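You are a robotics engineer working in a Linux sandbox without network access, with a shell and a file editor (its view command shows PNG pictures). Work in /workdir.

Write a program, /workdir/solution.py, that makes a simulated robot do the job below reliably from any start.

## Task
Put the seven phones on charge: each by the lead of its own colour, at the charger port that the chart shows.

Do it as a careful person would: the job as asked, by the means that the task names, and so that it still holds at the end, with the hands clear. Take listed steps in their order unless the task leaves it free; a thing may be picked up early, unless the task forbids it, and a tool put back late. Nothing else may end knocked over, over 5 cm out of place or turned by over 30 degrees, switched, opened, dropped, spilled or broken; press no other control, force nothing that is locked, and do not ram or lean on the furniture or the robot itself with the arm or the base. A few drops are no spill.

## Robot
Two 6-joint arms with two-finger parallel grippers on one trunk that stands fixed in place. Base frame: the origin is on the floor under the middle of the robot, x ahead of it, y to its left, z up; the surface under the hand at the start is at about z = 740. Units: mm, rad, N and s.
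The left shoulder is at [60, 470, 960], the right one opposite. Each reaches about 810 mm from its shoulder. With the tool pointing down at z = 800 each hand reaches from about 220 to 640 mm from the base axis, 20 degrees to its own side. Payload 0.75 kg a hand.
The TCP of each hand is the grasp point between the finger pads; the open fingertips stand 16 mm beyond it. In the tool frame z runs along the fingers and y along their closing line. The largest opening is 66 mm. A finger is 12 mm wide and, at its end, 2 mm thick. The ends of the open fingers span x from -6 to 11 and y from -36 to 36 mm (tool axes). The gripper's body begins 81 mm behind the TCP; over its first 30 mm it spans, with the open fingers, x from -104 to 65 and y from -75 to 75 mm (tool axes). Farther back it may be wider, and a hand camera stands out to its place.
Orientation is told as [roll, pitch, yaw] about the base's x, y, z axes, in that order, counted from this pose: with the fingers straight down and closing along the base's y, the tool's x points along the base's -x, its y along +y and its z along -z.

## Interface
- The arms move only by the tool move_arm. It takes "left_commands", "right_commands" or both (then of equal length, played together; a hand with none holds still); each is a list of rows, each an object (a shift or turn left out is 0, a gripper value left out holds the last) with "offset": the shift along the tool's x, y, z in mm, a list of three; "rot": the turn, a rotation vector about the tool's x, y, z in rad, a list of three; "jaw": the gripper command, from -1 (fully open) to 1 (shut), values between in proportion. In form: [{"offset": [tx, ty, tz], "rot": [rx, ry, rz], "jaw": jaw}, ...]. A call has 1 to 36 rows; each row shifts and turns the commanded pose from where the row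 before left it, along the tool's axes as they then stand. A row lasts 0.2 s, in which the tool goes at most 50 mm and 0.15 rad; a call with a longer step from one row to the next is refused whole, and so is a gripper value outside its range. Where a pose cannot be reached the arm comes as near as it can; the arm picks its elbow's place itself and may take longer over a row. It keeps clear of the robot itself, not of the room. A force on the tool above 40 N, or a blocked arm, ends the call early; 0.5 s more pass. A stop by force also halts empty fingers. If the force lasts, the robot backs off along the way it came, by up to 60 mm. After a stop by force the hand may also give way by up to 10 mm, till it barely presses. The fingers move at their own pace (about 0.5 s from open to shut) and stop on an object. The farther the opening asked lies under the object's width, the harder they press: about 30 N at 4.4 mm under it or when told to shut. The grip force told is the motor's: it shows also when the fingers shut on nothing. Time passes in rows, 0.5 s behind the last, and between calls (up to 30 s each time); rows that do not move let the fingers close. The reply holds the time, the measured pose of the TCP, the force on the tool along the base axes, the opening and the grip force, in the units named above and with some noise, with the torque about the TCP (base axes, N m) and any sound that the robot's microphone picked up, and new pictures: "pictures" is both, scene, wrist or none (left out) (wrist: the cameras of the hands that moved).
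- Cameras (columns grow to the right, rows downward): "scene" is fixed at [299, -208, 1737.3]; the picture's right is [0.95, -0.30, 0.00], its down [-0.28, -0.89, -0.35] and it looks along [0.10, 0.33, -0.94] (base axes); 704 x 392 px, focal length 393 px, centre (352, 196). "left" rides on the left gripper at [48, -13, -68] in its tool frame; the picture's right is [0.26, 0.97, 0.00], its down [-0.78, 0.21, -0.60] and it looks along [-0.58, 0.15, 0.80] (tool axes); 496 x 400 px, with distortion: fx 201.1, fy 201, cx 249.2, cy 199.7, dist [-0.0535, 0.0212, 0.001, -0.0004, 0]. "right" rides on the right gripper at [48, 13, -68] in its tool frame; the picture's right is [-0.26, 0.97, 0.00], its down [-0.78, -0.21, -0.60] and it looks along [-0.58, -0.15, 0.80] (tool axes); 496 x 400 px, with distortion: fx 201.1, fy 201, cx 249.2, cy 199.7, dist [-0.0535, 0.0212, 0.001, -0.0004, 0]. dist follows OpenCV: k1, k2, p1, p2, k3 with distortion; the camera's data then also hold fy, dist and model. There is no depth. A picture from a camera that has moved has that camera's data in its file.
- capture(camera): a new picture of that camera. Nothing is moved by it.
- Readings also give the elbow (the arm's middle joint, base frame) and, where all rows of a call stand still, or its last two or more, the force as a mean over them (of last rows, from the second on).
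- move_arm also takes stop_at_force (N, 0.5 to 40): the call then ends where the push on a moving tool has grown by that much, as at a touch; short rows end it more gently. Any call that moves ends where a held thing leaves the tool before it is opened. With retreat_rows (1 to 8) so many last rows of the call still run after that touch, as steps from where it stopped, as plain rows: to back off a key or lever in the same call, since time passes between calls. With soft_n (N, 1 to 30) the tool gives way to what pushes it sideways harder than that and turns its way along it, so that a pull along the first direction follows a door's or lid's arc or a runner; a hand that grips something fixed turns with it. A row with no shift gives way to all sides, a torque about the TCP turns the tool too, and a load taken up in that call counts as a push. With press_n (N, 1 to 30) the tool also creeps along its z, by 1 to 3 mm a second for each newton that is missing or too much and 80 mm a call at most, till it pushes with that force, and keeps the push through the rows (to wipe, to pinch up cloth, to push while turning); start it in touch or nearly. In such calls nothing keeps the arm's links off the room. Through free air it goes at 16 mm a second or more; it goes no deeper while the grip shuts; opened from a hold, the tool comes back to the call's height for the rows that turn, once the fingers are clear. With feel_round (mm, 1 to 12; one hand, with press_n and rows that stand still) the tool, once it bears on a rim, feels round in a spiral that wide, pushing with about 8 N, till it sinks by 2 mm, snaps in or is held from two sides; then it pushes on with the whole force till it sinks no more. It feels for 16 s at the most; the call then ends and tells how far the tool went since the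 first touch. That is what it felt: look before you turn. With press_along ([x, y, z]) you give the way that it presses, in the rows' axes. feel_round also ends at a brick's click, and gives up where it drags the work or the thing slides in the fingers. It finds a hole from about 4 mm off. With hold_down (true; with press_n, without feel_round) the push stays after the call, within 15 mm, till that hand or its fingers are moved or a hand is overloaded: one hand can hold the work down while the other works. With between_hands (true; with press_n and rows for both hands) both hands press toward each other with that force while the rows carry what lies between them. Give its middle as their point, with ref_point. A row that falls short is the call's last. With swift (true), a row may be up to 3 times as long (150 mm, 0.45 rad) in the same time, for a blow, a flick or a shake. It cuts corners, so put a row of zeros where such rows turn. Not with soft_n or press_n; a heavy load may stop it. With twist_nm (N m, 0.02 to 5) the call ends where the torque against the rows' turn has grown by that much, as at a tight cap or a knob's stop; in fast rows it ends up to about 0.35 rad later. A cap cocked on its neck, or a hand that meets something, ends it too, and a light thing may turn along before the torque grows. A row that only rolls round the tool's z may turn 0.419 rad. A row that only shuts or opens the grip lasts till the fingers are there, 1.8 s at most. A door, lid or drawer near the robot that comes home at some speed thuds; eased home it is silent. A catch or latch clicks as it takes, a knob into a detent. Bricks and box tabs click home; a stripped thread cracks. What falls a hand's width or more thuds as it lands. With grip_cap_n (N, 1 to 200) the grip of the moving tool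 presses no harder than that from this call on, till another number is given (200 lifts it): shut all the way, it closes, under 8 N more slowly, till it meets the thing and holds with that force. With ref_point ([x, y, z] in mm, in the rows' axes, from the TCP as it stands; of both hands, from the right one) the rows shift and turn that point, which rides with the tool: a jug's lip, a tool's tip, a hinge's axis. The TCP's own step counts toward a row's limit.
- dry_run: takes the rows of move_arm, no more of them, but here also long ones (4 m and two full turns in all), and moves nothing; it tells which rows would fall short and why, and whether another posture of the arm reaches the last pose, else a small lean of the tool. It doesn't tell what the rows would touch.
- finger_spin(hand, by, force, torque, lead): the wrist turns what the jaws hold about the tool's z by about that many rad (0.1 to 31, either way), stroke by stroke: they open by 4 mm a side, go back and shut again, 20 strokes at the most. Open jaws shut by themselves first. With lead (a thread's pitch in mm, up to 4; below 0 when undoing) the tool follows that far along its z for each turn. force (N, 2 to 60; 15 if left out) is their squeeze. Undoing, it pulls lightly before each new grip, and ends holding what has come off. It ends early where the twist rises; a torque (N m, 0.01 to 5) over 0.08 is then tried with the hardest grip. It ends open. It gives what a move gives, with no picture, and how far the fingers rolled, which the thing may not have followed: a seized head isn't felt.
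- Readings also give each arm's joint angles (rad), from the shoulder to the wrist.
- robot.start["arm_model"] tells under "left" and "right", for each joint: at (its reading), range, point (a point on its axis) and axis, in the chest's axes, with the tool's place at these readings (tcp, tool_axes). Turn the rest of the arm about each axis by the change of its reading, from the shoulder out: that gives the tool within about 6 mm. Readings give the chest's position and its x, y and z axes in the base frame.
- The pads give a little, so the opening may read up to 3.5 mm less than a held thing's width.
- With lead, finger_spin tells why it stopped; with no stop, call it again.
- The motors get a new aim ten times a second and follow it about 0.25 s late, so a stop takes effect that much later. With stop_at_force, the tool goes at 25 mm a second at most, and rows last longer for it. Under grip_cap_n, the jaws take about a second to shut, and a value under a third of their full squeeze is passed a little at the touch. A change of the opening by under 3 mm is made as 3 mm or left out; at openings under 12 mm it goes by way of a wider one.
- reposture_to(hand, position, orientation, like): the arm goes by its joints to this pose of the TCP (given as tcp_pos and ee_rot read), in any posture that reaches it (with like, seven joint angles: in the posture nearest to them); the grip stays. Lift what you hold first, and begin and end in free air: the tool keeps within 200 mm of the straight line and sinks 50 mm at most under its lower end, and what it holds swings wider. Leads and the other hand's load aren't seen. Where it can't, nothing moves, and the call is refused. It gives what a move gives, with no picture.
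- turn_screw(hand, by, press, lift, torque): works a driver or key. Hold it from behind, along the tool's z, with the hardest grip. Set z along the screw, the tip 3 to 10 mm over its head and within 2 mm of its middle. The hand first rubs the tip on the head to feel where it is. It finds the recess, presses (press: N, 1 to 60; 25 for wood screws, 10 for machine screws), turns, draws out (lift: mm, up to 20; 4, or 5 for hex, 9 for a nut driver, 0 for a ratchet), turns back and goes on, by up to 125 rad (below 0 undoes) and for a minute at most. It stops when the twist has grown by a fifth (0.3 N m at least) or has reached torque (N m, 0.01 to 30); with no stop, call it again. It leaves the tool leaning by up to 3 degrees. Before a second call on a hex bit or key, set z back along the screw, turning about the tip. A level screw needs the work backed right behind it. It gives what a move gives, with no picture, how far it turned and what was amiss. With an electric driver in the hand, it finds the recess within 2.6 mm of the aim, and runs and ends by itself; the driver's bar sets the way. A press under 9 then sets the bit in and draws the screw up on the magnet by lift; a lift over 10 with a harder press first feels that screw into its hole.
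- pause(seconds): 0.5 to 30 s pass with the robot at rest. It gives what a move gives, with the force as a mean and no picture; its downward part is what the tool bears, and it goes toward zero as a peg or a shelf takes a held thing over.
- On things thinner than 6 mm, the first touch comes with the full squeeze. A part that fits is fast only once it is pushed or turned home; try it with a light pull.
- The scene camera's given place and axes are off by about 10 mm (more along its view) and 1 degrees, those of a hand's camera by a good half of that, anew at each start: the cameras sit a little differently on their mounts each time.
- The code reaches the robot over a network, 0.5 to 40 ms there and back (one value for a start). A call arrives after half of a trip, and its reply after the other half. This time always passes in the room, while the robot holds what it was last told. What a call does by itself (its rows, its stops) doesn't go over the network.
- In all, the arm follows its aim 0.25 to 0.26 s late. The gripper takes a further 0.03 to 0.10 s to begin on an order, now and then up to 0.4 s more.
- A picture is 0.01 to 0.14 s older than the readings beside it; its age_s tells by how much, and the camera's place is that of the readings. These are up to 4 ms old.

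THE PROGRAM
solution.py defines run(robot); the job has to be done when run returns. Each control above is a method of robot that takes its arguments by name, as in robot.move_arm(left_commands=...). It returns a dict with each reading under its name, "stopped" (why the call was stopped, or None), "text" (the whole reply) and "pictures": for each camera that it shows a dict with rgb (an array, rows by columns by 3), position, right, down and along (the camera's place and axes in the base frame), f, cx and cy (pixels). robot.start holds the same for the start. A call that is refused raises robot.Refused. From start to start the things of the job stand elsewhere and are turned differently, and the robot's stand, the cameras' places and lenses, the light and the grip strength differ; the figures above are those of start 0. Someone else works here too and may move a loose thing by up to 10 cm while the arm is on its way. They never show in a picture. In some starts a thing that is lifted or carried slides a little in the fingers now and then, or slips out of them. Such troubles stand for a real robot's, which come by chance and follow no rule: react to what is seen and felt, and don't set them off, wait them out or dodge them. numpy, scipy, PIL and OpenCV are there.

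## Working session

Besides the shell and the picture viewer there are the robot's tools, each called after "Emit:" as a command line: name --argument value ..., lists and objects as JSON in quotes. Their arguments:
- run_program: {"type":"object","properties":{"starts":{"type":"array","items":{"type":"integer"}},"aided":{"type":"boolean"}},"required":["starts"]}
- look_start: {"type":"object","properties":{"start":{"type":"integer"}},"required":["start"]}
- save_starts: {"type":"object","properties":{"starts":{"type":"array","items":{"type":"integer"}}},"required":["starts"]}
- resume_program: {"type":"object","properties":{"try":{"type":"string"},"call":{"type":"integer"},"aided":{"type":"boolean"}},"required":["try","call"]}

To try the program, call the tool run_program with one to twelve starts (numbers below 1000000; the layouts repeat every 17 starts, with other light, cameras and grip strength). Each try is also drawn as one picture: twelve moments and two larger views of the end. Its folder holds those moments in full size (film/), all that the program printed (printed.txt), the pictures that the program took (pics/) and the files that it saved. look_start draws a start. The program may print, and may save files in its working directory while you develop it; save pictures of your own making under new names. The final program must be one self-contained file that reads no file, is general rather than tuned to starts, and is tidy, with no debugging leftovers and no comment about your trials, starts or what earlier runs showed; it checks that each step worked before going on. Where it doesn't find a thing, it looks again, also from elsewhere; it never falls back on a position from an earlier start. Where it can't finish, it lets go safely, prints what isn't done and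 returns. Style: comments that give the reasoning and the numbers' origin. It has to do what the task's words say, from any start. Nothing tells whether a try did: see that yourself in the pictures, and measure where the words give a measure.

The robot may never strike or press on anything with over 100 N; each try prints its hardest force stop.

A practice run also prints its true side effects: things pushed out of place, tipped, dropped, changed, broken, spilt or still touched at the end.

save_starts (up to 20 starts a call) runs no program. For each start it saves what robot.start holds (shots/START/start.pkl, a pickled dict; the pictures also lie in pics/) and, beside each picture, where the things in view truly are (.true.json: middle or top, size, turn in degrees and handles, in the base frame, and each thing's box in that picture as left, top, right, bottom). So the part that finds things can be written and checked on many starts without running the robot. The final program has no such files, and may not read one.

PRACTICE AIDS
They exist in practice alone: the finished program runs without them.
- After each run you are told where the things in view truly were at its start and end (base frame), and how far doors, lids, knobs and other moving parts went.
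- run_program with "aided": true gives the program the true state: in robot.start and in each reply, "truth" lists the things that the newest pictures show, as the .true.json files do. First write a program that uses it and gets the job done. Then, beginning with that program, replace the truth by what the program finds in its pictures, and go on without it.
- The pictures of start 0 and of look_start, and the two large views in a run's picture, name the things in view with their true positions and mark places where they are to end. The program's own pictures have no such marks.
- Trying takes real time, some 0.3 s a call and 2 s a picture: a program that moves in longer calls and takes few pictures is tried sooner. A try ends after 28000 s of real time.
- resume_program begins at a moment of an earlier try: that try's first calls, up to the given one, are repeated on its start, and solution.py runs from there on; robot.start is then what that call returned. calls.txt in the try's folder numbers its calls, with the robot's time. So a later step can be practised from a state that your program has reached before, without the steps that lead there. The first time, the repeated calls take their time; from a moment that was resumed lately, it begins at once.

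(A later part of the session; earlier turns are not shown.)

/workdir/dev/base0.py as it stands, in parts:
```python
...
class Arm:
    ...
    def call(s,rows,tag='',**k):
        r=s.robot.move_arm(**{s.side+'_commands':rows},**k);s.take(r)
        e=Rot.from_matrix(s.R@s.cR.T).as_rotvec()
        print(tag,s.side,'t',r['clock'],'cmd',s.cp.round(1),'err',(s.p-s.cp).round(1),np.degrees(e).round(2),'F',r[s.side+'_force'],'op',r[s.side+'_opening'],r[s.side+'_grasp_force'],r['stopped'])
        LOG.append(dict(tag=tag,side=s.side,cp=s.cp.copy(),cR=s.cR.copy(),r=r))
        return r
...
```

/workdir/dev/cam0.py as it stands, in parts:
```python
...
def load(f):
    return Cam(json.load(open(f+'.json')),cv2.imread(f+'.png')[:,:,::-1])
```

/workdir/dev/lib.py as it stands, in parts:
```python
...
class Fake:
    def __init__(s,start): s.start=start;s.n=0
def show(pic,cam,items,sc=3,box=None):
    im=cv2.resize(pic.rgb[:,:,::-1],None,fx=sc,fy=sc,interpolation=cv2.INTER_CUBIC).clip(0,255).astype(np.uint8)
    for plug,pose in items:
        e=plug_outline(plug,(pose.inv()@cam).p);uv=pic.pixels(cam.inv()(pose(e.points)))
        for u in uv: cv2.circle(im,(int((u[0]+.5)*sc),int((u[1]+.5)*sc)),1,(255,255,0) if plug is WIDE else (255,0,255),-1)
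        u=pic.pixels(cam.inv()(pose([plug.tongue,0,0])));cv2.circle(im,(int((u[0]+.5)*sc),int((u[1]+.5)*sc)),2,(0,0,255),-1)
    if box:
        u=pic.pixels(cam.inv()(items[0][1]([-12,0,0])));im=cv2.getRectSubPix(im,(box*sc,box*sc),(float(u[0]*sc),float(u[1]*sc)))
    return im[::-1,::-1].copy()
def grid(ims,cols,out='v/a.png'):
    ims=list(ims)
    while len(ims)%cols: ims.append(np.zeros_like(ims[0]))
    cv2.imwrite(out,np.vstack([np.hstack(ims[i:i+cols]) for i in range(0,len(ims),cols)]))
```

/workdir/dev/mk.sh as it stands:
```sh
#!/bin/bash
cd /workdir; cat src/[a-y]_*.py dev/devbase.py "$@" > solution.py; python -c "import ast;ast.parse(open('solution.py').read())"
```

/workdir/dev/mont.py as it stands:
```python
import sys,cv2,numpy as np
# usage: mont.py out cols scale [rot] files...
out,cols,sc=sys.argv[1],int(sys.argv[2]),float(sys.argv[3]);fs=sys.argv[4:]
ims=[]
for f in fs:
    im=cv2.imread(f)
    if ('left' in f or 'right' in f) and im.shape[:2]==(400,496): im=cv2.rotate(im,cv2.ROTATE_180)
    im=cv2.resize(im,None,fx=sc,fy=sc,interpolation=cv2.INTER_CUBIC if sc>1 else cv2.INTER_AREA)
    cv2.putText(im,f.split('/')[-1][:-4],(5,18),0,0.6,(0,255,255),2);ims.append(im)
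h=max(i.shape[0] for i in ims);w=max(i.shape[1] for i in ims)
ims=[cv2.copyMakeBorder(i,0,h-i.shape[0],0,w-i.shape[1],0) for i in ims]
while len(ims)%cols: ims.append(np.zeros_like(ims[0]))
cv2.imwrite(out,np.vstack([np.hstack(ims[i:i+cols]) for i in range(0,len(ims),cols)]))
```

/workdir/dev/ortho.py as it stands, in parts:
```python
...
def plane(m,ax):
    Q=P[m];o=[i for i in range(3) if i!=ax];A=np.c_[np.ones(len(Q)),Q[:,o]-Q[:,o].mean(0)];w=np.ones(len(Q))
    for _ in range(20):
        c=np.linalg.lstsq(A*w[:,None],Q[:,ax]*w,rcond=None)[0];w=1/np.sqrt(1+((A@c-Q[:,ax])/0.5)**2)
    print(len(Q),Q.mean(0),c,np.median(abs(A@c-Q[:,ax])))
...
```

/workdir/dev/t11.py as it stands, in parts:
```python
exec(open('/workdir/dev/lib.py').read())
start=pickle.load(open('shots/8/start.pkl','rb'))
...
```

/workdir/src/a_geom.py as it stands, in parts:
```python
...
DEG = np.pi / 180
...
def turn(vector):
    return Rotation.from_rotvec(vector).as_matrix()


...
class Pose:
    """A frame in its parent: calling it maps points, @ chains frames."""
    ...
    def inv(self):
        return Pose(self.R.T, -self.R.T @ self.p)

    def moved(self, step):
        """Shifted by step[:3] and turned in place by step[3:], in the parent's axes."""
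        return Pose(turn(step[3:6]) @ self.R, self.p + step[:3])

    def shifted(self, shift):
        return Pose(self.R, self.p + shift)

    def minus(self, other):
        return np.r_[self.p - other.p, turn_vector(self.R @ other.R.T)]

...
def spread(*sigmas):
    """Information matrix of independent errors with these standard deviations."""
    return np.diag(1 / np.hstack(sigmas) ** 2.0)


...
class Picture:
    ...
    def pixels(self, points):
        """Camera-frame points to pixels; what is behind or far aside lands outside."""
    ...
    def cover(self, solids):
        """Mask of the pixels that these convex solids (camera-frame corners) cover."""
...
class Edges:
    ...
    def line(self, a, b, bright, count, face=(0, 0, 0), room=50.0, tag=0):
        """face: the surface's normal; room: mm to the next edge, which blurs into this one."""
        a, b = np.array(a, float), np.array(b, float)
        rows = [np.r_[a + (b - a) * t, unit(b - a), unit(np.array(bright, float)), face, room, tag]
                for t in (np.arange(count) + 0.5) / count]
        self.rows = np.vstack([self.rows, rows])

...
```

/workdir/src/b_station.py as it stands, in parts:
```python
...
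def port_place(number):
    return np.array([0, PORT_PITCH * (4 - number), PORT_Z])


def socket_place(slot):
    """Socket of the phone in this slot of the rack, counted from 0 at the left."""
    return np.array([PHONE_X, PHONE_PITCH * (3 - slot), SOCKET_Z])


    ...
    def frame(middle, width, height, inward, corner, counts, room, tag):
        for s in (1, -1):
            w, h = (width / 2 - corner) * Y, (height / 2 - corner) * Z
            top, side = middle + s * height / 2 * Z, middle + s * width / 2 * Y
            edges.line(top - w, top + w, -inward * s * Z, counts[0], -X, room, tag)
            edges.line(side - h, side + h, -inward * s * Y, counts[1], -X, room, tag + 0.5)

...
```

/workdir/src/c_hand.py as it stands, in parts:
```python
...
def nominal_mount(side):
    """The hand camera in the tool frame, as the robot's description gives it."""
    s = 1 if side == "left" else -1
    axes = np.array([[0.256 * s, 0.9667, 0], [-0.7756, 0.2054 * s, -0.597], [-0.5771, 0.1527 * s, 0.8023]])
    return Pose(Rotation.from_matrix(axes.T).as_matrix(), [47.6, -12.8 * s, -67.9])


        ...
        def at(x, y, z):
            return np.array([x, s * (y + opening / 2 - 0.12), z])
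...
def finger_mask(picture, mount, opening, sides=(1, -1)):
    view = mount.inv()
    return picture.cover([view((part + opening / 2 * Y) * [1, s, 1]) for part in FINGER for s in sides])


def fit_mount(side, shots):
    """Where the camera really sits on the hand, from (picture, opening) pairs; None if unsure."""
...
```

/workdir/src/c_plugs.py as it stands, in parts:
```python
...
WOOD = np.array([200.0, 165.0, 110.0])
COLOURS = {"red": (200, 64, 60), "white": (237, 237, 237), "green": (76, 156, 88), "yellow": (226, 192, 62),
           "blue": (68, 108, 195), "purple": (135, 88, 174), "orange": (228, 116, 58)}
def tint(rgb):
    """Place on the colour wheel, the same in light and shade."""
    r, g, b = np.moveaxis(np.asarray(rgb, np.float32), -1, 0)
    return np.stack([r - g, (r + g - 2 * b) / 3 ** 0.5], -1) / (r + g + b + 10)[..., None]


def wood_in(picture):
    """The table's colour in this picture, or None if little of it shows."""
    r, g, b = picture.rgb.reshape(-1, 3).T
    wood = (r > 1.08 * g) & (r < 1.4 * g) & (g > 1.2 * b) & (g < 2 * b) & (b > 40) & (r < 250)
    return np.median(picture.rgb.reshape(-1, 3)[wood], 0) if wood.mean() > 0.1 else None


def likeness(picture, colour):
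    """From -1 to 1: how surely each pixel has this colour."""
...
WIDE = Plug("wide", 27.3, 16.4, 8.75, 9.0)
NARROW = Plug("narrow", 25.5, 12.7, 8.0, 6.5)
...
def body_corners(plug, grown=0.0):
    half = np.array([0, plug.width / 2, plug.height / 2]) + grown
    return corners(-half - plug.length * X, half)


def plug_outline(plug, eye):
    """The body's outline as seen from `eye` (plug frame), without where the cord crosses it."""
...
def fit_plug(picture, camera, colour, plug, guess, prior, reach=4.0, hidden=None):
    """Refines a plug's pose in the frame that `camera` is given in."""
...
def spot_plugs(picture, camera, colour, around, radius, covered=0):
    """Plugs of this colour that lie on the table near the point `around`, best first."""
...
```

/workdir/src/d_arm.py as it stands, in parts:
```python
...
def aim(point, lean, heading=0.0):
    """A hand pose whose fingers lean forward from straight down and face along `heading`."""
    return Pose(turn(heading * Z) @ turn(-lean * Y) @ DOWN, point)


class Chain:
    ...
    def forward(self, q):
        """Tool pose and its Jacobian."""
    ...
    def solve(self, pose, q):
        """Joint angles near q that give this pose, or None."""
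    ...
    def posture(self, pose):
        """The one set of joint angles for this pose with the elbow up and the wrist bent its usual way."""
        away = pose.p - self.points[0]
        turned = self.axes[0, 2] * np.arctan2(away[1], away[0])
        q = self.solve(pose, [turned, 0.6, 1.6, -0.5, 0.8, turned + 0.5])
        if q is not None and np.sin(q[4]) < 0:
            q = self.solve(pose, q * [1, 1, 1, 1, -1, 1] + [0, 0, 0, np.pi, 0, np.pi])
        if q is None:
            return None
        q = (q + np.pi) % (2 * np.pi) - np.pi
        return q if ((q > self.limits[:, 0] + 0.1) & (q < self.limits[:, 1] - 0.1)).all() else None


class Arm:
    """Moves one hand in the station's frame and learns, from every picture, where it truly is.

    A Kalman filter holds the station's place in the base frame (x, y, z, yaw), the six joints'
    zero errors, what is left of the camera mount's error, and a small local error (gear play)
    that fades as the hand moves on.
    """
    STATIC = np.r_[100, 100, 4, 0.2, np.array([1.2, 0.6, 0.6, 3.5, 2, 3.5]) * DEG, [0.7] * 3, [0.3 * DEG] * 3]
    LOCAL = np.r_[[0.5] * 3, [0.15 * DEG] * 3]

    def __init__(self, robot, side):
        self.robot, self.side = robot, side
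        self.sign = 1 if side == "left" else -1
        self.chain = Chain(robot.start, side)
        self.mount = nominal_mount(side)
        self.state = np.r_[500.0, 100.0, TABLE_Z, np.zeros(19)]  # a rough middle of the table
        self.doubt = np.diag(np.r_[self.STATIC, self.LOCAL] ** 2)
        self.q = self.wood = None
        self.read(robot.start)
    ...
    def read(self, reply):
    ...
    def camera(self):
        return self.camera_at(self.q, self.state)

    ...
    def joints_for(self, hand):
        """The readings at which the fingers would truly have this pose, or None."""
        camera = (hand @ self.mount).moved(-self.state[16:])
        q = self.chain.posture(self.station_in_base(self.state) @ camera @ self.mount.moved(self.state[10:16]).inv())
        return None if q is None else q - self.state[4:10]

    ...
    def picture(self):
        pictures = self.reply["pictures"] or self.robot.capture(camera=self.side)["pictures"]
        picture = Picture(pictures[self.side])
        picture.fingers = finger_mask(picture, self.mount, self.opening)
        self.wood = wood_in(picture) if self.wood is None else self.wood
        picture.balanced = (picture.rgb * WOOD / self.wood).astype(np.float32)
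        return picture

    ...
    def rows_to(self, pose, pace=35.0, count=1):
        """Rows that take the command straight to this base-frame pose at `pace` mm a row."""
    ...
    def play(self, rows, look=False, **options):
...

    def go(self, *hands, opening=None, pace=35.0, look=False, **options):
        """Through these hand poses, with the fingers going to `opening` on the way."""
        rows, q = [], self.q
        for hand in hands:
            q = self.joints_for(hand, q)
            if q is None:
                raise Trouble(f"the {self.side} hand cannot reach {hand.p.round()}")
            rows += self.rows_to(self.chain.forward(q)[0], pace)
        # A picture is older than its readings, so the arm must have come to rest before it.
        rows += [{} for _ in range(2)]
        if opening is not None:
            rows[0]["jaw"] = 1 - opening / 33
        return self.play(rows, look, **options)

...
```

```bash
cd /workdir; python - <<'E'
s=open('src/d_arm.py').read()
s=s.replace("self.limits[:, 0] + 0.1) & (q < self.limits[:, 1] - 0.1)","self.limits[:, 0] + 0.02) & (q < self.limits[:, 1] - 0.02)")
old=s[s.index('    def go(self, *hands'):]
new='''    def finish(self, rows, opening=None, look=False):
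        """Plays the rows, with the fingers going to `opening` on the way, and comes to rest."""
        # A picture is older than its readings, so the arm must stand still before it is taken.
        rows = rows + [{}, {}]
        if opening is not None:
            rows[0]["jaw"] = 1 - opening / 33
        if not self.play(rows, look):
            raise Trouble(f"the {self.side} hand met something")

    def needs(self, hand):
        q = self.joints_for(hand)
        if q is None:
            raise Trouble(f"the {self.side} hand cannot reach {hand.p.round()}")
        return q

    def go(self, *hands, pace=20.0, **more):
        """Straight through these hand poses."""
        self.finish([row for hand in hands for row in self.rows_to(self.chain.forward(self.needs(hand))[0], pace)], **more)

    def swing(self, q, **more):
        """To these joint angles by the joints, which never folds the wrist through its dead point."""
        start = self.chain.solve(self.command, self.q)
        start = self.q if start is None else start
        way = self.chain.forward(q)[0].p - self.command.p
        count = int(max(abs(q - start).max() / 0.12, np.linalg.norm(way) / 32)) + 1
        self.finish([row for k in range(1, count + 1)
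                     for row in self.rows_to(self.chain.forward(start + (q - start) * k / count)[0], 45.0)], **more)

    def travel(self, hand, **more):
        self.swing(self.needs(hand), **more)

    def nudge(self, shift, pace=10.0, **more):
        """Shifts the command, and so keeps what earlier nudges did against the joints' friction."""
        self.finish(self.rows_to(self.command.shifted(turn(self.state[3] * Z) @ shift), pace, 2), **more)

    def grip(self, opening, look=False):
        self.finish([{}], opening, look)

    def ease(self, hand):
        """Degrees to spare at this pose before the wrist's dead point, a joint's stop or a straight elbow."""
        q = self.joints_for(hand)
        if q is None:
            return -np.inf
        stops = np.minimum(q - self.chain.limits[:, 0], self.chain.limits[:, 1] - q).min()
        return min(q[4] - 8 * DEG, 2 * (stops - 2 * DEG), (q[2] - 30 * DEG) / 2, (130 * DEG - abs(q[3])) / 3) / DEG

    def give(self, point, force):
        """How far the command must lie beyond the hand (base frame) to push with `force` at its `point`."""
        tool, J = self.chain.forward(self.q)
        force = turn(self.state[3] * Z) @ force
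        return J @ (J.T @ np.r_[force, np.cross(tool.R @ point, force)] / self.STIFFNESS)


class Trouble(Exception):
    """A step did not work out."""
'''
s=s.replace(old,new)
s=s.replace('''    LOCAL = np.r_[[0.5] * 3, [0.15 * DEG] * 3]
''','''    LOCAL = np.r_[[0.5] * 3, [0.15 * DEG] * 3]
    STIFFNESS = 1e3 * np.array([76, 220, 232, 58, 120, 20])  # N mm per rad, from torque and lag in a push
''')
s=s.replace('''        picture.fingers = finger_mask(picture, self.mount, self.opening)
''','''        picture.fingers = finger_mask(picture, self.mount, self.opening)
''')
open('src/d_arm.py','w').write(s)
E
cat > src/e_hold.py <<'E'


# ---------------------------------------------------------------- one plug in one hand

FINGERTIP = np.array([[-0.4, 0, 16], [9.3, 0, 16]])  # its front and rear corner, tool frame
CARRY_Z = 85.0  # plugs travel 20 mm above the phones


def grasp(plug, lean, back=15.0):
    """The hand in the plug's frame: fingertips `back` mm behind its shoulder and as low as its underside."""
    hand = aim([0, 0, 0], lean)
    tips = hand(FINGERTIP)
    return hand.shifted([-back - tips[:, 0].mean(), 0, -plug.height / 2 - tips[:, 2].min()])


class Hold:
    """A plug between the fingers; `inside` is its pose in the hand's frame."""

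    def __init__(self, arm, colour, plug, inside):
        self.arm, self.colour, self.plug, self.inside = arm, colour, plug, inside

    @property
    def tip(self):
        return (self.arm.hand @ self.inside)(self.plug.tongue * X)

    def hand_for(self, tip, heading=0.0):
        """The hand pose that holds the plug level with its tip at this point."""
        return Pose(turn(heading * Z), tip) @ Pose(p=-self.plug.tongue * X) @ self.inside.inv()

    def check(self):
        # The pads give by about half a millimetre; the two kinds of plug differ by nearly four.
        if abs(self.arm.opening + 0.5 - self.plug.width) > 1.3:
            raise Trouble(f"the fingers are {self.arm.opening} mm apart, not on the {self.plug.name} plug")

    def measure(self):
        """Finds the plug anew between the fingers, and the hand in the station's frame, in the last picture."""
        arm = self.arm
        self.check()
        picture = arm.picture()
        near = finger_mask(picture, arm.mount, arm.opening, [np.sign(arm.mount.p[1])])
        # The fingers leave it free only to slide and pivot in their own plane.
        prior = spread(3, 0.3, 3, 1 * DEG, 5 * DEG, 1 * DEG)
        fit = fit_plug(picture, arm.mount, self.colour, self.plug, self.inside, prior, hidden=near)
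        note('measure', fit.share, len(fit.seated), (self.inside.inv() @ fit.pose).minus(Pose()) * SC)
        snap(picture, arm.mount, self.plug, fit.pose)
        if fit.share < 0.6:
            raise Trouble("the plug cannot be made out between the fingers")
        self.inside = fit.pose
        self.locate(picture)

    def locate(self, picture):
        covered = picture.cover([(self.arm.mount.inv() @ self.inside)(body_corners(self.plug, 1.0))])
        c=self.arm.hand
        fit = self.arm.locate(picture, covered=covered)
        note('locate', fit and (fit.share, len(fit.seated), self.arm.hand.minus(c)*SC))

    def line_up(self, mouth):
        """Brings the tip up to the mouth."""
        arm = self.arm
        arm.go(self.hand_for(mouth - 40 * X), look=True)
        self.measure()
        arm.go(self.hand_for(mouth - 15 * X), pace=10, look=True)
        self.locate(arm.picture())
        # While all joints keep turning one way their friction stays the same, so small
        # corrections are followed; once one reverses, the hand sticks for millimetres.
        for gap in (10, 7, 5, 3.5, 2.5):
            arm.nudge((mouth - gap * X - self.tip) * [1, 0.6, 0.6])
            note('  gap', gap, self.tip - mouth, arm.force)
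        lag = 0.0
        while lag < 2.0 and self.tip[0] < mouth[0] + 3:
            before = self.tip[0]
            arm.nudge(X + (mouth - self.tip) * [0, 0.6, 0.6])
            lag = max(0.0, lag + 1 - (self.tip[0] - before))
            note('  feel', lag, self.tip - mouth, arm.force)

    def push(self, mouth):
        """Pushes straight in, ever harder. Returns how deep the tip went beyond its first touch."""
        arm, touch, free = self.arm, self.tip, self.arm.command
        point = self.inside(self.plug.tongue * X)
        aside = np.zeros(3)
        for force in np.arange(2, 31, 2.0):
            # Pivoting between the pads, the plug would buckle sideways unless the hand is held to its line.
            aside = 0.8 * aside + 0.6 * (touch - self.tip) * [0, 1, 1]
            ahead = turn(arm.state[3] * Z) @ (aside + (self.tip - touch) * X)
            arm.finish(arm.rows_to(free.shifted(ahead).moved(arm.give(point, force * X)), 10, 2))
            note('  push', force, self.tip - mouth, arm.force, tru(arm.reply, f'{self.plug.name} {self.colour} plug'))
            if np.linalg.norm(arm.force) > 33:
                break
        depth = self.tip[0] - touch[0]
        arm.finish(arm.rows_to(free.shifted(turn(arm.state[3] * Z) @ ((depth - 2) * X)), 10), look=True)
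        note('  relaxed', self.tip - mouth, arm.force, tru(arm.reply, f'{self.plug.name} {self.colour} plug'))
        snap(arm.picture(), arm.mount, self.plug, self.inside)
        return depth

    def let_go(self):
        arm = self.arm
        arm.grip(self.plug.width + 12)
        arm.nudge(-55 * arm.hand.R[:, 2], pace=15)
E
cat > src/f_job.py <<'E'


# ---------------------------------------------------------------- the job

LEANS = np.arange(15, 46, 5) * DEG
SURVEY = [np.array([x, y, 0.0]) for x, y in ((-50, 330), (-180, 330), (-180, 110), (-50, 110),
                                             (-50, -110), (-180, -110), (-180, -330), (-50, -330))]


class Job:
    def __init__(self, robot):
        self.robot = robot
        self.arms = [Arm(robot, "left"), Arm(robot, "right")]
        self.parked = set()
        self.seen = {}  # (colour, plug): where it lay when it was last seen
        self.seated = {}  # (colour, plug): the mouth that it was put into

    # ---- taking turns

    def park(self, arm):
        if arm not in self.parked:
            arm.swing(arm.chain.posture(aim([300, 450 * arm.sign, 1000], 0)))
            self.parked.add(arm)

    def use(self, arm):
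        """Both hands work over the same strip of table, so the idle one waits beside its shoulder."""
        self.park(self.arms[arm.side == "left"])
        self.parked.discard(arm)
        return arm

    def calibrate(self, arm):
        self.use(arm)
        arm.swing(arm.chain.posture(aim([400, 400, 850] if arm.side == "left" else [370, -150, 850], -20 * DEG)),
                  opening=66, look=True)
        shots = [(arm.picture(), arm.opening)]
        arm.grip(34, look=True)
        arm.mount = fit_mount(arm.side, shots + [(arm.picture(), arm.opening)])
        arm.swing(arm.chain.posture(aim([420, 150 if arm.side == "left" else 0, 910], 42 * DEG)), opening=66, look=True)
        fit = arm.locate(arm.picture(), afresh=True)
        note('lock', arm.side, fit.share, arm.mount.minus(nominal_mount(arm.side)) * SC)
        y, s = (75 if arm.side == "left" else -130), arm.sign
        for point, lean, heading in (((-60, y, 140), 35, 0), ((-30, y + 50 * s, 115), 20, 0), ((-80, y + 80 * s, 100), 15, -20),
                                     ((-80, y - 40 * s, 90), 35, 15), ((-70, y, 70), 35, 0)):
            arm.travel(aim(point, lean * DEG, s * heading * DEG), look=True)
            c=arm.hand
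            fit = arm.locate(arm.picture())
            note('  cal', fit and (fit.share, len(fit.seated), arm.hand.minus(c)*SC))
        arm.nudge(50 * Z)
        note(arm.state*np.r_[1,1,1,[57.3]*7,SC,SC])

    # ---- finding plugs

    def overlook(self, spot, height):
        """A picture from straight above this spot, by the hand that gets there with least ado."""
        def hand(arm):
            leaning = aim([0, 0, 0], -8 * DEG)
            return leaning.shifted(spot + height * Z - leaning(arm.mount.p))
        arm = max(self.arms, key=lambda arm: min(arm.ease(hand(arm)), 6) - 3 * (arm in self.parked))
        self.use(arm).travel(hand(arm), opening=66, look=True)
        picture = arm.picture()
        arm.locate(picture)
        return arm, picture

    def sightings(self, arm, picture, colour, around, radius):
        """Plugs of this colour on the table, without those that stick in their sockets."""
        plugged = [arm.camera.inv()(body_corners(plug, 3.0) + mouth)
                   for (name, plug), mouth in self.seated.items() if name == colour]
        return spot_plugs(picture, arm.camera, colour, around, radius, picture.cover(plugged))

    def survey(self):
        best = {}
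        for spot in SURVEY:
            arm, picture = self.overlook(spot, 230)
            for colour in COLOURS:
                for one in self.sightings(arm, picture, colour, spot, 170):
                    note('  seen', spot, colour, one.plug.name, one.score, one.pose.p, one.pose.heading / DEG)
                    if one.score > best.get((colour, one.plug), 0):
                        best[colour, one.plug], self.seen[colour, one.plug] = one.score, one.pose

    def find(self, colour, plug):
        last = self.seen.get((colour, plug), Pose(p=[-100, 0, 0]))(-plug.length / 2 * X) * [1, 1, 0]
        for spot, height in [(last, 170)] + [(spot, 230) for spot in sorted(SURVEY, key=lambda s: np.linalg.norm(s - last))]:
            arm, picture = self.overlook(spot, height)
            for one in self.sightings(arm, picture, colour, spot, 170):
                note('  find', spot, colour, one.plug.name, one.score, one.pose.p, one.pose.heading / DEG)
                if one.plug is plug:
                    fit = fit_plug(picture, arm.camera, colour, plug, one.pose, spread(3, 3, 1, 2 * DEG, 2 * DEG, 10 * DEG))
                    snap(picture, arm.camera, plug, fit.pose)
                    self.seen[colour, plug] = fit.pose
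                    return fit.pose
        raise Trouble(f"the {plug.name} {colour} plug is not to be seen")

    # ---- handling plugs

    def plan(self, plug, source, target):
        """The ease, arm and lean with which one grasp best takes the plug from one pose to the other."""
        def ease(arm, lean):
            hand = grasp(plug, lean)
            return min(arm.ease(source @ hand), arm.ease(target @ hand), 14) - abs(lean / DEG - 30) / 10
        return max(((ease(arm, lean), arm, lean) for arm in self.arms for lean in LEANS), key=lambda option: option[0])

    def pick(self, arm, colour, plug, pose, lean):
        def level(pose):
            return Pose(turn(pose.heading * Z), pose.p * [1, 1, 0] + plug.height / 2 * Z) @ grasp(plug, lean)

        self.use(arm).travel(level(pose).shifted(70 * Z), opening=66)
        for height, reach in ((45, 10), (14, 5)):
            arm.go(level(pose).shifted(height * Z), opening=66 if height > 20 else plug.width + 16, look=True)
            picture = arm.picture()
            arm.locate(picture)
            fit = fit_plug(picture, arm.camera, colour, plug, pose, spread(4, 4, 1, 3 * DEG, 3 * DEG, 6 * DEG), reach)
            note('  aim', fit.share, len(fit.seated), fit.pose.minus(pose) * SC, fit.pose.p)
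            snap(picture, arm.camera, plug, fit.pose)
            if fit.share < 0.5:
                raise Trouble(f"the {plug.name} {colour} plug is not where it was seen")
            pose = fit.pose
        for height in (7, 3, -1):
            arm.nudge(level(pose).p + height * Z - arm.hand.p)
            note('  down', height, arm.hand.minus(level(pose)) * SC, arm.force)
        arm.grip(0)
        note('  grip', arm.opening, arm.reply[arm.side + '_grasp_force'], arm.hand.minus(level(pose)) * SC)
        inside = (arm.hand.inv() @ pose).minus(grasp(plug, lean).inv()) * [1, 0, 1, 0, 1, 0]
        hold = Hold(arm, colour, plug, grasp(plug, lean).inv().moved(inside))
        hold.check()
        arm.nudge((CARRY_Z - pose.p[2]) * Z, pace=15)
        return hold

    def connect(self, colour, plug, mouth):
        pose = self.find(colour, plug)
        ease, arm, lean = self.plan(plug, pose, Pose(p=mouth))
        note('plan', ease, arm.side, lean / DEG)
        if ease < 0:
            staging = Pose(p=[-110, -100, plug.height / 2])
            ease, arm, lean = self.plan(plug, pose, staging)
            note('relay', ease, arm.side, lean / DEG)
            hold = self.pick(arm, colour, plug, pose, lean)
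            tip = staging(plug.tongue * X)
            arm.travel(hold.hand_for(tip * [1, 1, 0] + CARRY_Z * Z))
            arm.go(hold.hand_for(tip + 10 * Z))
            arm.nudge(tip - hold.tip)
            hold.let_go()
            arm.nudge(40 * Z)
            self.seen[colour, plug] = staging
            return self.connect(colour, plug, mouth)
        hold = self.pick(arm, colour, plug, pose, lean)
        arm.travel(hold.hand_for((mouth - 55 * X) * [1, 1, 0] + CARRY_Z * Z))
        arm.go(hold.hand_for(mouth - 55 * X))
        hold.line_up(mouth)
        hold.push(mouth)
        hold.let_go()
        self.seated[colour, plug] = mouth
        arm.nudge(30 * Z)
        arm, picture = self.overlook((mouth - 20 * X) * [1, 1, 0], mouth[2] + 120)
        fit = fit_plug(picture, arm.camera, colour, plug, Pose(p=mouth), spread(4, 1, 0.7, 2 * DEG, 3 * DEG, 4 * DEG))
        snap(picture, arm.camera, plug, fit.pose)
        note('RESULT', colour, plug.name, fit.share, fit.pose.minus(Pose(p=mouth)) * SC, tru(arm.reply, f'{plug.name} {colour} plug'))
E
cat > dev/devbase.py <<'E'


import pickle, time, os, sys
np.set_printoptions(suppress=True, linewidth=200, precision=2, legacy='1.25')
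SC=np.r_[1,1,1,57.3,57.3,57.3]
LOG=[];SNAPS=[];NOTE=[];CALL=[0]
class Spy:
    """records every call"""
    def __init__(s,robot): s.robot=robot;s.start=robot.start;s.Refused=robot.Refused;s.n=0
    def __getattr__(s,name):
        f=getattr(s.robot,name)
        def g(**k):
            r=f(**k);s.n+=1;CALL[0]=s.n;LOG.append(dict(n=s.n,name=name,args=k,r=r));return r
        return g
def fmt(x):
    if isinstance(x,(float,np.floating)): return '%.2f'%x
    if isinstance(x,tuple): return '('+' '.join(fmt(y) for y in x)+')'
    return str(x)
def note(*a):
    with open('notes.txt','a') as f: f.write('#%d '%CALL[0]+' '.join(fmt(x) for x in a)+'\n')
def show(pic,cam,items,sc=3,box=None):
    im=cv2.resize(pic.rgb[:,:,::-1],None,fx=sc,fy=sc,interpolation=cv2.INTER_CUBIC).clip(0,255).astype(np.uint8)
    for plug,pose in items:
        e=plug_outline(plug,(pose.inv()@cam).p);uv=pic.pixels(cam.inv()(pose(e.points)))
        for u in uv[::2]: cv2.circle(im,(int((u[0]+.5)*sc),int((u[1]+.5)*sc)),1,(255,255,0) if plug is WIDE else (255,0,255),-1)
        u=pic.pixels(cam.inv()(pose([plug.tongue,0,0])));cv2.circle(im,(int((u[0]+.5)*sc),int((u[1]+.5)*sc)),1,(0,0,255),-1)
    if box:
        u=pic.pixels(cam.inv()(items[0][1]([-8,0,0])));im=cv2.getRectSubPix(im,(box*sc,box*sc),(float(u[0]*sc),float(u[1]*sc)))
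    return im[::-1,::-1].copy()
def snap(pic,cam,plug,pose):
    os.makedirs('snaps',exist_ok=True);im=show(pic,cam,[(plug,pose)],3,100);cv2.putText(im,str(CALL[0]),(3,14),0,.5,(255,255,255),1)
    SNAPS.append(0);cv2.imwrite('snaps/%04d_%d.png'%(CALL[0],len(SNAPS)),im)
def save_job(job,name=None,**more):
    key=lambda d,f:{(c,p.name):f(v) for (c,p),v in d.items()}
    pickle.dump(dict(arms={a.side:dict(state=a.state,doubt=a.doubt,wood=a.wood,mount=(a.mount.R,a.mount.p),command=(a.command.R,a.command.p)) for a in job.arms},
      parked=[a.side for a in job.parked],seen=key(job.seen,lambda v:(v.R,v.p)),seated=key(job.seated,lambda v:v),more=more),open(name or 'job%d.pkl'%CALL[0],'wb'))
def load_job(job,name):
    d=pickle.load(open(name,'rb'));P={'wide':WIDE,'narrow':NARROW}
    for a in job.arms:
        v=d['arms'][a.side];a.state=v['state'];a.doubt=v['doubt'];a.wood=v['wood'];a.mount=Pose(*v['mount']);a.command=Pose(*v['command'])
    job.parked={a for a in job.arms if a.side in d['parked']}
    job.seen={(c,P[p]):Pose(*v) for (c,p),v in d['seen'].items()};job.seated={(c,P[p]):v for (c,p),v in d['seated'].items()}
    return d['more']
def dump(start=None):
    for l in LOG:
        for p in l['r']['pictures'].values(): p['rgb']=np.asarray(p['rgb'],np.uint8)
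    pickle.dump((start,LOG),open('log.pkl','wb'))
def tru(r,name):
    for t in r.get('truth') or []:
        if t['name']==name: return t['centre'],t['yaw'],t['tilt']
def extra(r):
    return [l for l in r['text'].split('\n') if not l.startswith(('left','right','chest','clock'))]
PORTS=dict(red=2,white=1,green=5,yellow=3,blue=4,purple=7,orange=6);SLOTS=dict(zip('red white green yellow blue purple orange'.split(),range(7)))
E
python - <<'E'
s=open('/workdir/dev/lib.py').read()
s=s[:s.index('def show(')]+s[s.index('def grid('):]
open('/workdir/dev/lib.py','w').write(s)
E
cat > dev/e4.py <<'E'
def run(robot):
    robot=Spy(robot);job=Job(robot)
    try:
        for a in job.arms[::-1]: job.calibrate(a)
        job.survey();save_job(job)
        for plug in (WIDE,NARROW):
            for c in 'yellow green purple red white blue orange'.split():
                note('=====',c,plug.name,time.process_time())
                job.connect(c,plug,port_place(PORTS[c]) if plug is WIDE else socket_place(SLOTS[c]));save_job(job)
    finally: dump(robot.start)
E
dev/mk.sh dev/e4.py
```

```text
(no output)
```

Emit:
run_program --starts '[8]' --aided true

```text
start 8: the program crashed; ended at 59 s after 24 calls; force stops 0; side effects: none; picture: runs/015_start8/film.png
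truly, at the start (base frame, mm): red lead middle [250.0, 216.0, 742.0]; wide red plug middle [326.0, 295.0, 744.0], turned -56.0 degrees; narrow red plug middle [350.0, 256.0, 744.0], turned -56.0 degrees; white lead middle [345.0, 347.0, 742.0]; wide white plug middle [452.0, 372.0, 744.0], turned -89.0 degrees; narrow white plug middle [451.0, 326.0, 744.0], turned -89.0 degrees; green lead middle [278.0, 82.0, 742.0]; wide green plug middle [380.0, 123.0, 744.0], turned -80.0 degrees; narrow green plug middle [385.0, 78.0, 744.0], turned -80.0 degrees; yellow lead middle [357.0, 119.0, 743.0]; wide yellow plug middle [463.0, 148.0, 744.0], turned -88.0 degrees; narrow yellow plug middle [463.0, 102.0, 744.0], turned -88.0 degrees; blue lead middle [284.0, -134.0, 742.0]; wide blue plug middle [382.0, -85.0, 744.0], turned -76.0 degrees; narrow blue plug middle [391.0, -130.0, 744.0], turned -76.0 degrees; purple lead middle [288.0, -60.0, 742.0]
truly, at the end (base frame, mm): red lead middle [250.0, 216.0, 742.0]; wide red plug middle [326.0, 295.0, 744.0], turned -56.0 degrees; narrow red plug middle [350.0, 256.0, 744.0], turned -56.0 degrees; white lead middle [345.0, 347.0, 742.0]; wide white plug middle [452.0, 372.0, 744.0], turned -89.0 degrees; narrow white plug middle [451.0, 326.0, 744.0], turned -89.0 degrees; green lead middle [278.0, 82.0, 742.0]; wide green plug middle [380.0, 123.0, 744.0], turned -80.0 degrees; narrow green plug middle [385.0, 78.0, 744.0], turned -80.0 degrees; yellow lead middle [357.0, 119.0, 743.0]; wide yellow plug middle [463.0, 148.0, 744.0], turned -88.0 degrees; narrow yellow plug middle [463.0, 102.0, 744.0], turned -88.0 degrees; blue lead middle [284.0, -134.0, 742.0]; wide blue plug middle [382.0, -85.0, 744.0],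 turned -76.0 degrees; narrow blue plug middle [391.0, -130.0, 744.0], turned -76.0 degrees; purple lead middle [288.0, -60.0, 742.0]
Traceback (most recent call last):
  File "solution.py", line 1137, in run
    job.survey();save_job(job)
    ~~~~~~~~~~^^
  File "solution.py", line 996, in survey
    arm, picture = self.overlook(spot, 230)
                   ~~~~~~~~~~~~~^^^^^^^^^^^
  File "solution.py", line 982, in overlook
    self.use(arm).travel(hand(arm), opening=66, look=True)
    ~~~~~~~~~~~~~~~~~~~~^^^^^^^^^^^^^^^^^^^^^^^^^^^^^^^^^^
  File "solution.py", line 800, in travel
    self.swing(self.needs(hand), **more)
               ~~~~~~~~~~^^^^^^
  File "solution.py", line 783, in needs
    raise Trouble(f"the {self.side} hand cannot reach {hand.p.round()}")
<run_path>.Trouble: the left hand cannot reach [ -23. -102.  169.]
```

```bash
cd /workdir; cat runs/015_start8/notes.txt | cut -c1-200; wc -l solution.py
```

```text
#4 lock right 0.92 [ 3.59  3.29 -6.59 -0.4   0.37  0.85]
#5   cal (0.96 462 [ 0.23  0.38  0.14  0.02  0.19 -0.01])
#6   cal (0.94 342 [ 0.58  0.06 -0.54 -0.01  0.16  0.12])
#7   cal (0.98 126 [-0.16  0.16 -0.22  0.03  0.18  0.01])
#8   cal (0.94 340 [ 0.18 -0.02  0.35 -0.05  0.11  0.06])
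#9   cal (0.91 209 [-0.07  0.03  0.04 -0.04  0.08 -0.06])
#10 [512.51  88.   740.12  -0.23   0.04  -0.07  -0.18  -0.68   0.03   1.75  -0.3    0.    -0.06  -0.1    0.03  -0.    -0.01   0.03   0.03  -0.01   0.02  -0.01]
#14 lock left 0.97 [-12.2    4.56  11.57  -0.39  -0.49  -0.03]
#15   cal (0.97 509 [ 0.46  0.06  0.68 -0.23 -0.24 -0.03])
#16   cal (0.95 405 [ 0.62 -0.82  0.28 -0.04  0.09 -0.02])
#17   cal (0.98 294 [ 0.91  0.1  -0.02 -0.01  0.2   0.07])
#18   cal (0.97 343 [ 0.36  0.37 -0.52  0.04 -0.07  0.15])
#19   cal (0.96 225 [ 0.58  0.37  0.23  0.08 -0.08  0.11])
#20 [519.92  99.13 741.77   0.68  -0.03   0.24  -0.36  -2.86  -1.06   2.1    0.07   0.11  -0.34  -0.11  -0.37  -0.03   0.06   0.04   0.02   0.01  -0.01   0.01]
#21   seen [-50. 330.   0.] white narrow 0.95 [-49.25 236.     4.  ] -0.00
#21   seen [-50. 330.   0.] white wide 0.87 [-48.35 282.     4.38] -0.00
#22   seen [-180.  330.    0.] red wide 0.57 [-176.18  209.82    4.38] 30.00
#22   seen [-180.  330.    0.] white wide 0.88 [-47.35 282.     4.38] -0.00
#23   seen [-180.  110.    0.] red wide 0.82 [-175.18  209.82    4.38] 30.00
#23   seen [-180.  110.    0.] red narrow 0.78 [-150.96  170.38    4.  ] 30.00
#23   seen [-180.  110.    0.] white narrow 0.87 [-48.25 237.     4.  ] -0.00
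#23   seen [-180.  110.    0.] green narrow 0.62 [-123.44  -11.79    4.  ] 10.00
#23   seen [-180.  110.    0.] green wide 0.61 [-121.56   35.37    4.38] 10.00
#23   seen [-180.  110.    0.] yellow wide 0.88 [-38.35  58.     4.38] -0.00
#24   seen [-50. 110.   0.] white narrow 0.87 [-49.25 237.     4.  ] -0.00
1142 solution.py
```

```bash
cd /workdir; ls runs/015_start8/pics/*left.png | tail -4; python dev/mont.py v/a.png 2 1.6 $(ls runs/015_start8/pics/*left.png | tail -4)
```

```text
runs/015_start8/pics/028_left.png
runs/015_start8/pics/030_left.png
runs/015_start8/pics/031_left.png
runs/015_start8/pics/033_left.png
```

View /workdir/v/a.png

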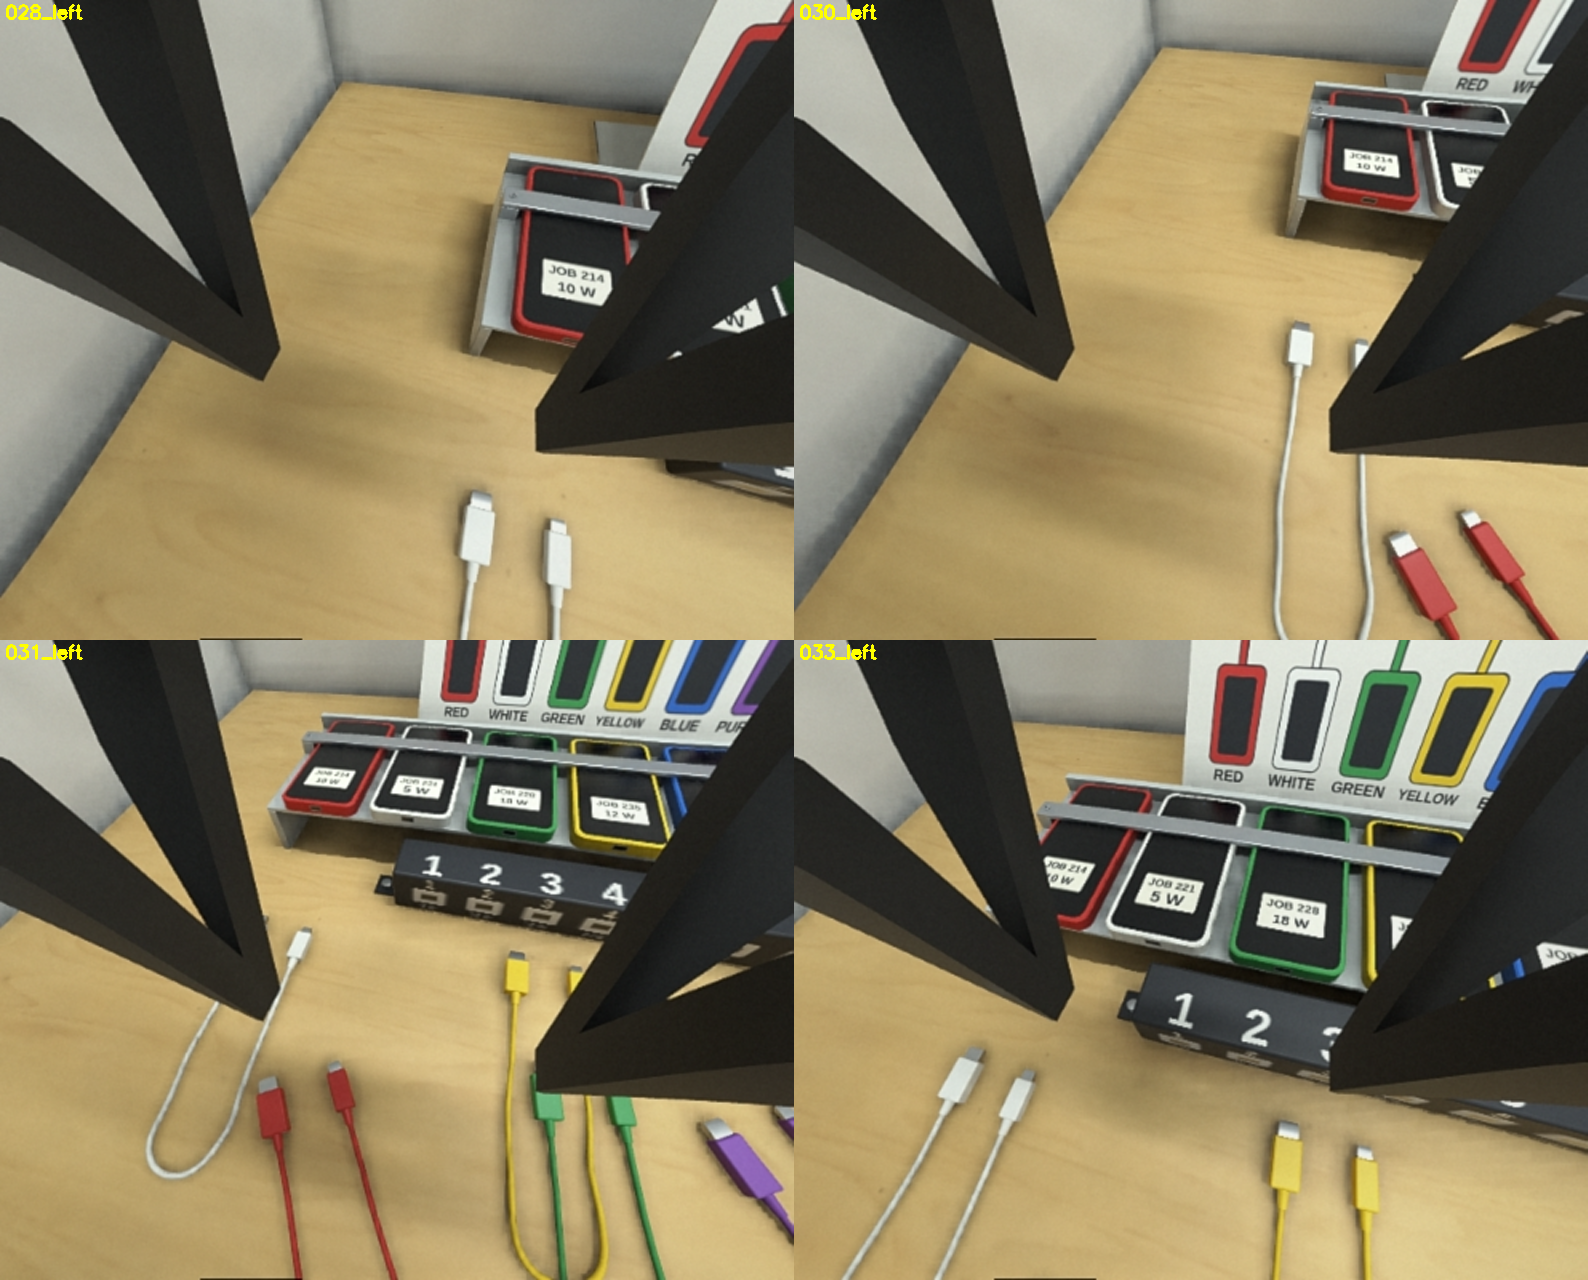

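```bash
cd /workdir; cat > dev/t12.py <<'E'
exec(open('/workdir/dev/lib.py').read())
def note(*a): print(*[fmt(x) for x in a])
start,logs=pickle.load(open('runs/015_start8/log.pkl','rb'))
a=Arm(Fake(start),'left');sh=[]
for l in logs:
    if 'left' not in l['r']['pictures']: continue
    a.read(l['r']);p=a.picture()
    if len(sh)<2:
        sh.append((p,a.opening))
        if len(sh)==2: a.mount=fit_mount('left',sh);first=True
        continue
    a.locate(p,first);first=False
print(a.wood,wood_in(p))
ims=[np.dstack([(likeness(p,c)*127+128).astype(np.uint8)]*3)[::-1,::-1] for c in ('yellow','orange','white')]+[p.balanced.clip(0,255).astype(np.uint8)[::-1,::-1,::-1]]
grid(ims,2)
print(spot_plugs(p,a.camera,'yellow',np.array([-50,110,0]),170))
E
python dev/t12.py
```

```text
[207. 180. 118.] [191. 165. 109.]
[]
```

View /workdir/v/a.png

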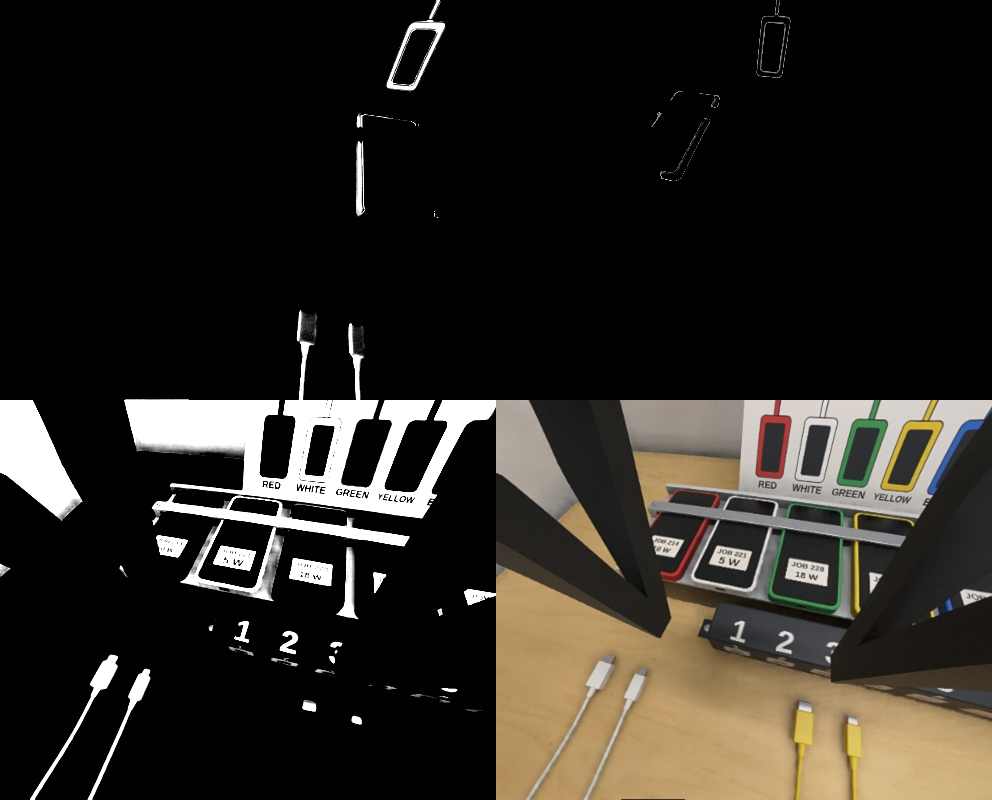

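```bash
cd /workdir; cat >> dev/t12.py <<'E'
b=p.balanced[::-1,::-1]
for x,y in ((307,325),(357,338),(250,320),(230,290),(150,350),(400,350)): print(b[y,x],tint(b[y,x]))
im=np.zeros((600,600),np.float32)
pics=[p]
for run in sorted(glob.glob('runs/007*')):
    log=pickle.load(open(run+'/log.pkl','rb'))
    for side in ('left','right'):
        w=None
        for l in log:
            if l['side']==side and l['r']['pictures']:
                q=Picture(l['r']['pictures'][side]);w=wood_in(q) if w is None else w;q.balanced=q.rgb*WOOD/w;pics.append(q)
        print(run,side,w)
H=np.zeros((500,500));C=np.zeros((500,500,3))
for q in pics:
    b=q.balanced.reshape(-1,3);b=b[b.max(1)>90];t=(tint(b)*500+250).astype(int).clip(0,499)
    np.add.at(H,(t[:,1],t[:,0]),1);np.add.at(C,(t[:,1],t[:,0]),b)
im=(C/np.maximum(H,1)[...,None]);im=im/np.maximum(im.max(2,keepdims=True),1)*np.log1p(H)[...,None]/np.log1p(3000)*255
im=cv2.resize(im.clip(0,255).astype(np.uint8)[:,:,::-1],None,fx=2,fy=2,interpolation=cv2.INTER_NEAREST)
for c in list(COLOURS.values())+[WOOD,WOOD*[.6,.57,.52]]: cv2.circle(im,tuple((tint(c)*1000+500).astype(int).tolist()),4,(255,255,255),1)
cv2.imwrite('v/a.png',im[200:])
E
python dev/t12.py
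```

```text
[207. 180. 118.] [191. 165. 109.]
[]
[215.46 187.92  90.42] [0.05 0.26]
[219.32 195.25  96.02] [0.05 0.25]
[192.27 162.25 115.59] [0.06 0.15]
[157.49 130.17  88.56] [0.07 0.17]
[189.37 156.75 105.34] [0.07 0.17]
[211.59 179.67 128.64] [0.06 0.15]Traceback (most recent call last):
  File "/workdir/dev/t12.py", line 27, in <module>
    q=Picture(l['r']['pictures'][side]);w=wood_in(q) if w is None else w;q.balanced=q.rgb*WOOD/w;pics.append(q)
              ~~~~~~~~~~~~~~~~~~^^^^^^
KeyError: 'left'
```

View /workdir/v/a.png

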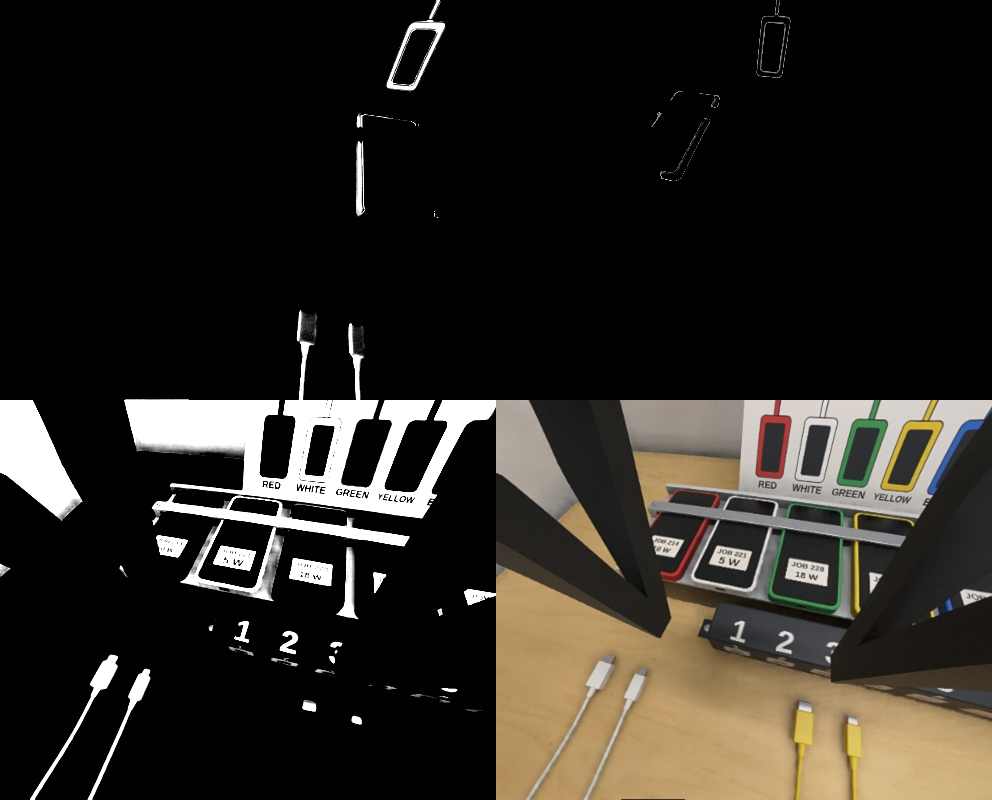

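```bash
cd /workdir; sed -i "s/if l\['side'\]==side and l\['r'\]\['pictures'\]:/if side in l['r']['pictures']:/" dev/t12.py; python dev/t12.py | tail -10
```

```text
runs/007_start10 left [182. 147.  91.]
runs/007_start10 right [176. 142.  91.]
runs/007_start14 left [117.  94.  59.]
runs/007_start14 right [194. 159. 106.]
runs/007_start2 left [172. 143.  94.]
runs/007_start2 right [121. 100.  65.]
runs/007_start7 left [184. 150.  97.]
runs/007_start7 right [193. 164. 111.]
runs/007_start8 left [191. 166. 109.]
runs/007_start8 right [203. 175. 123.]
```

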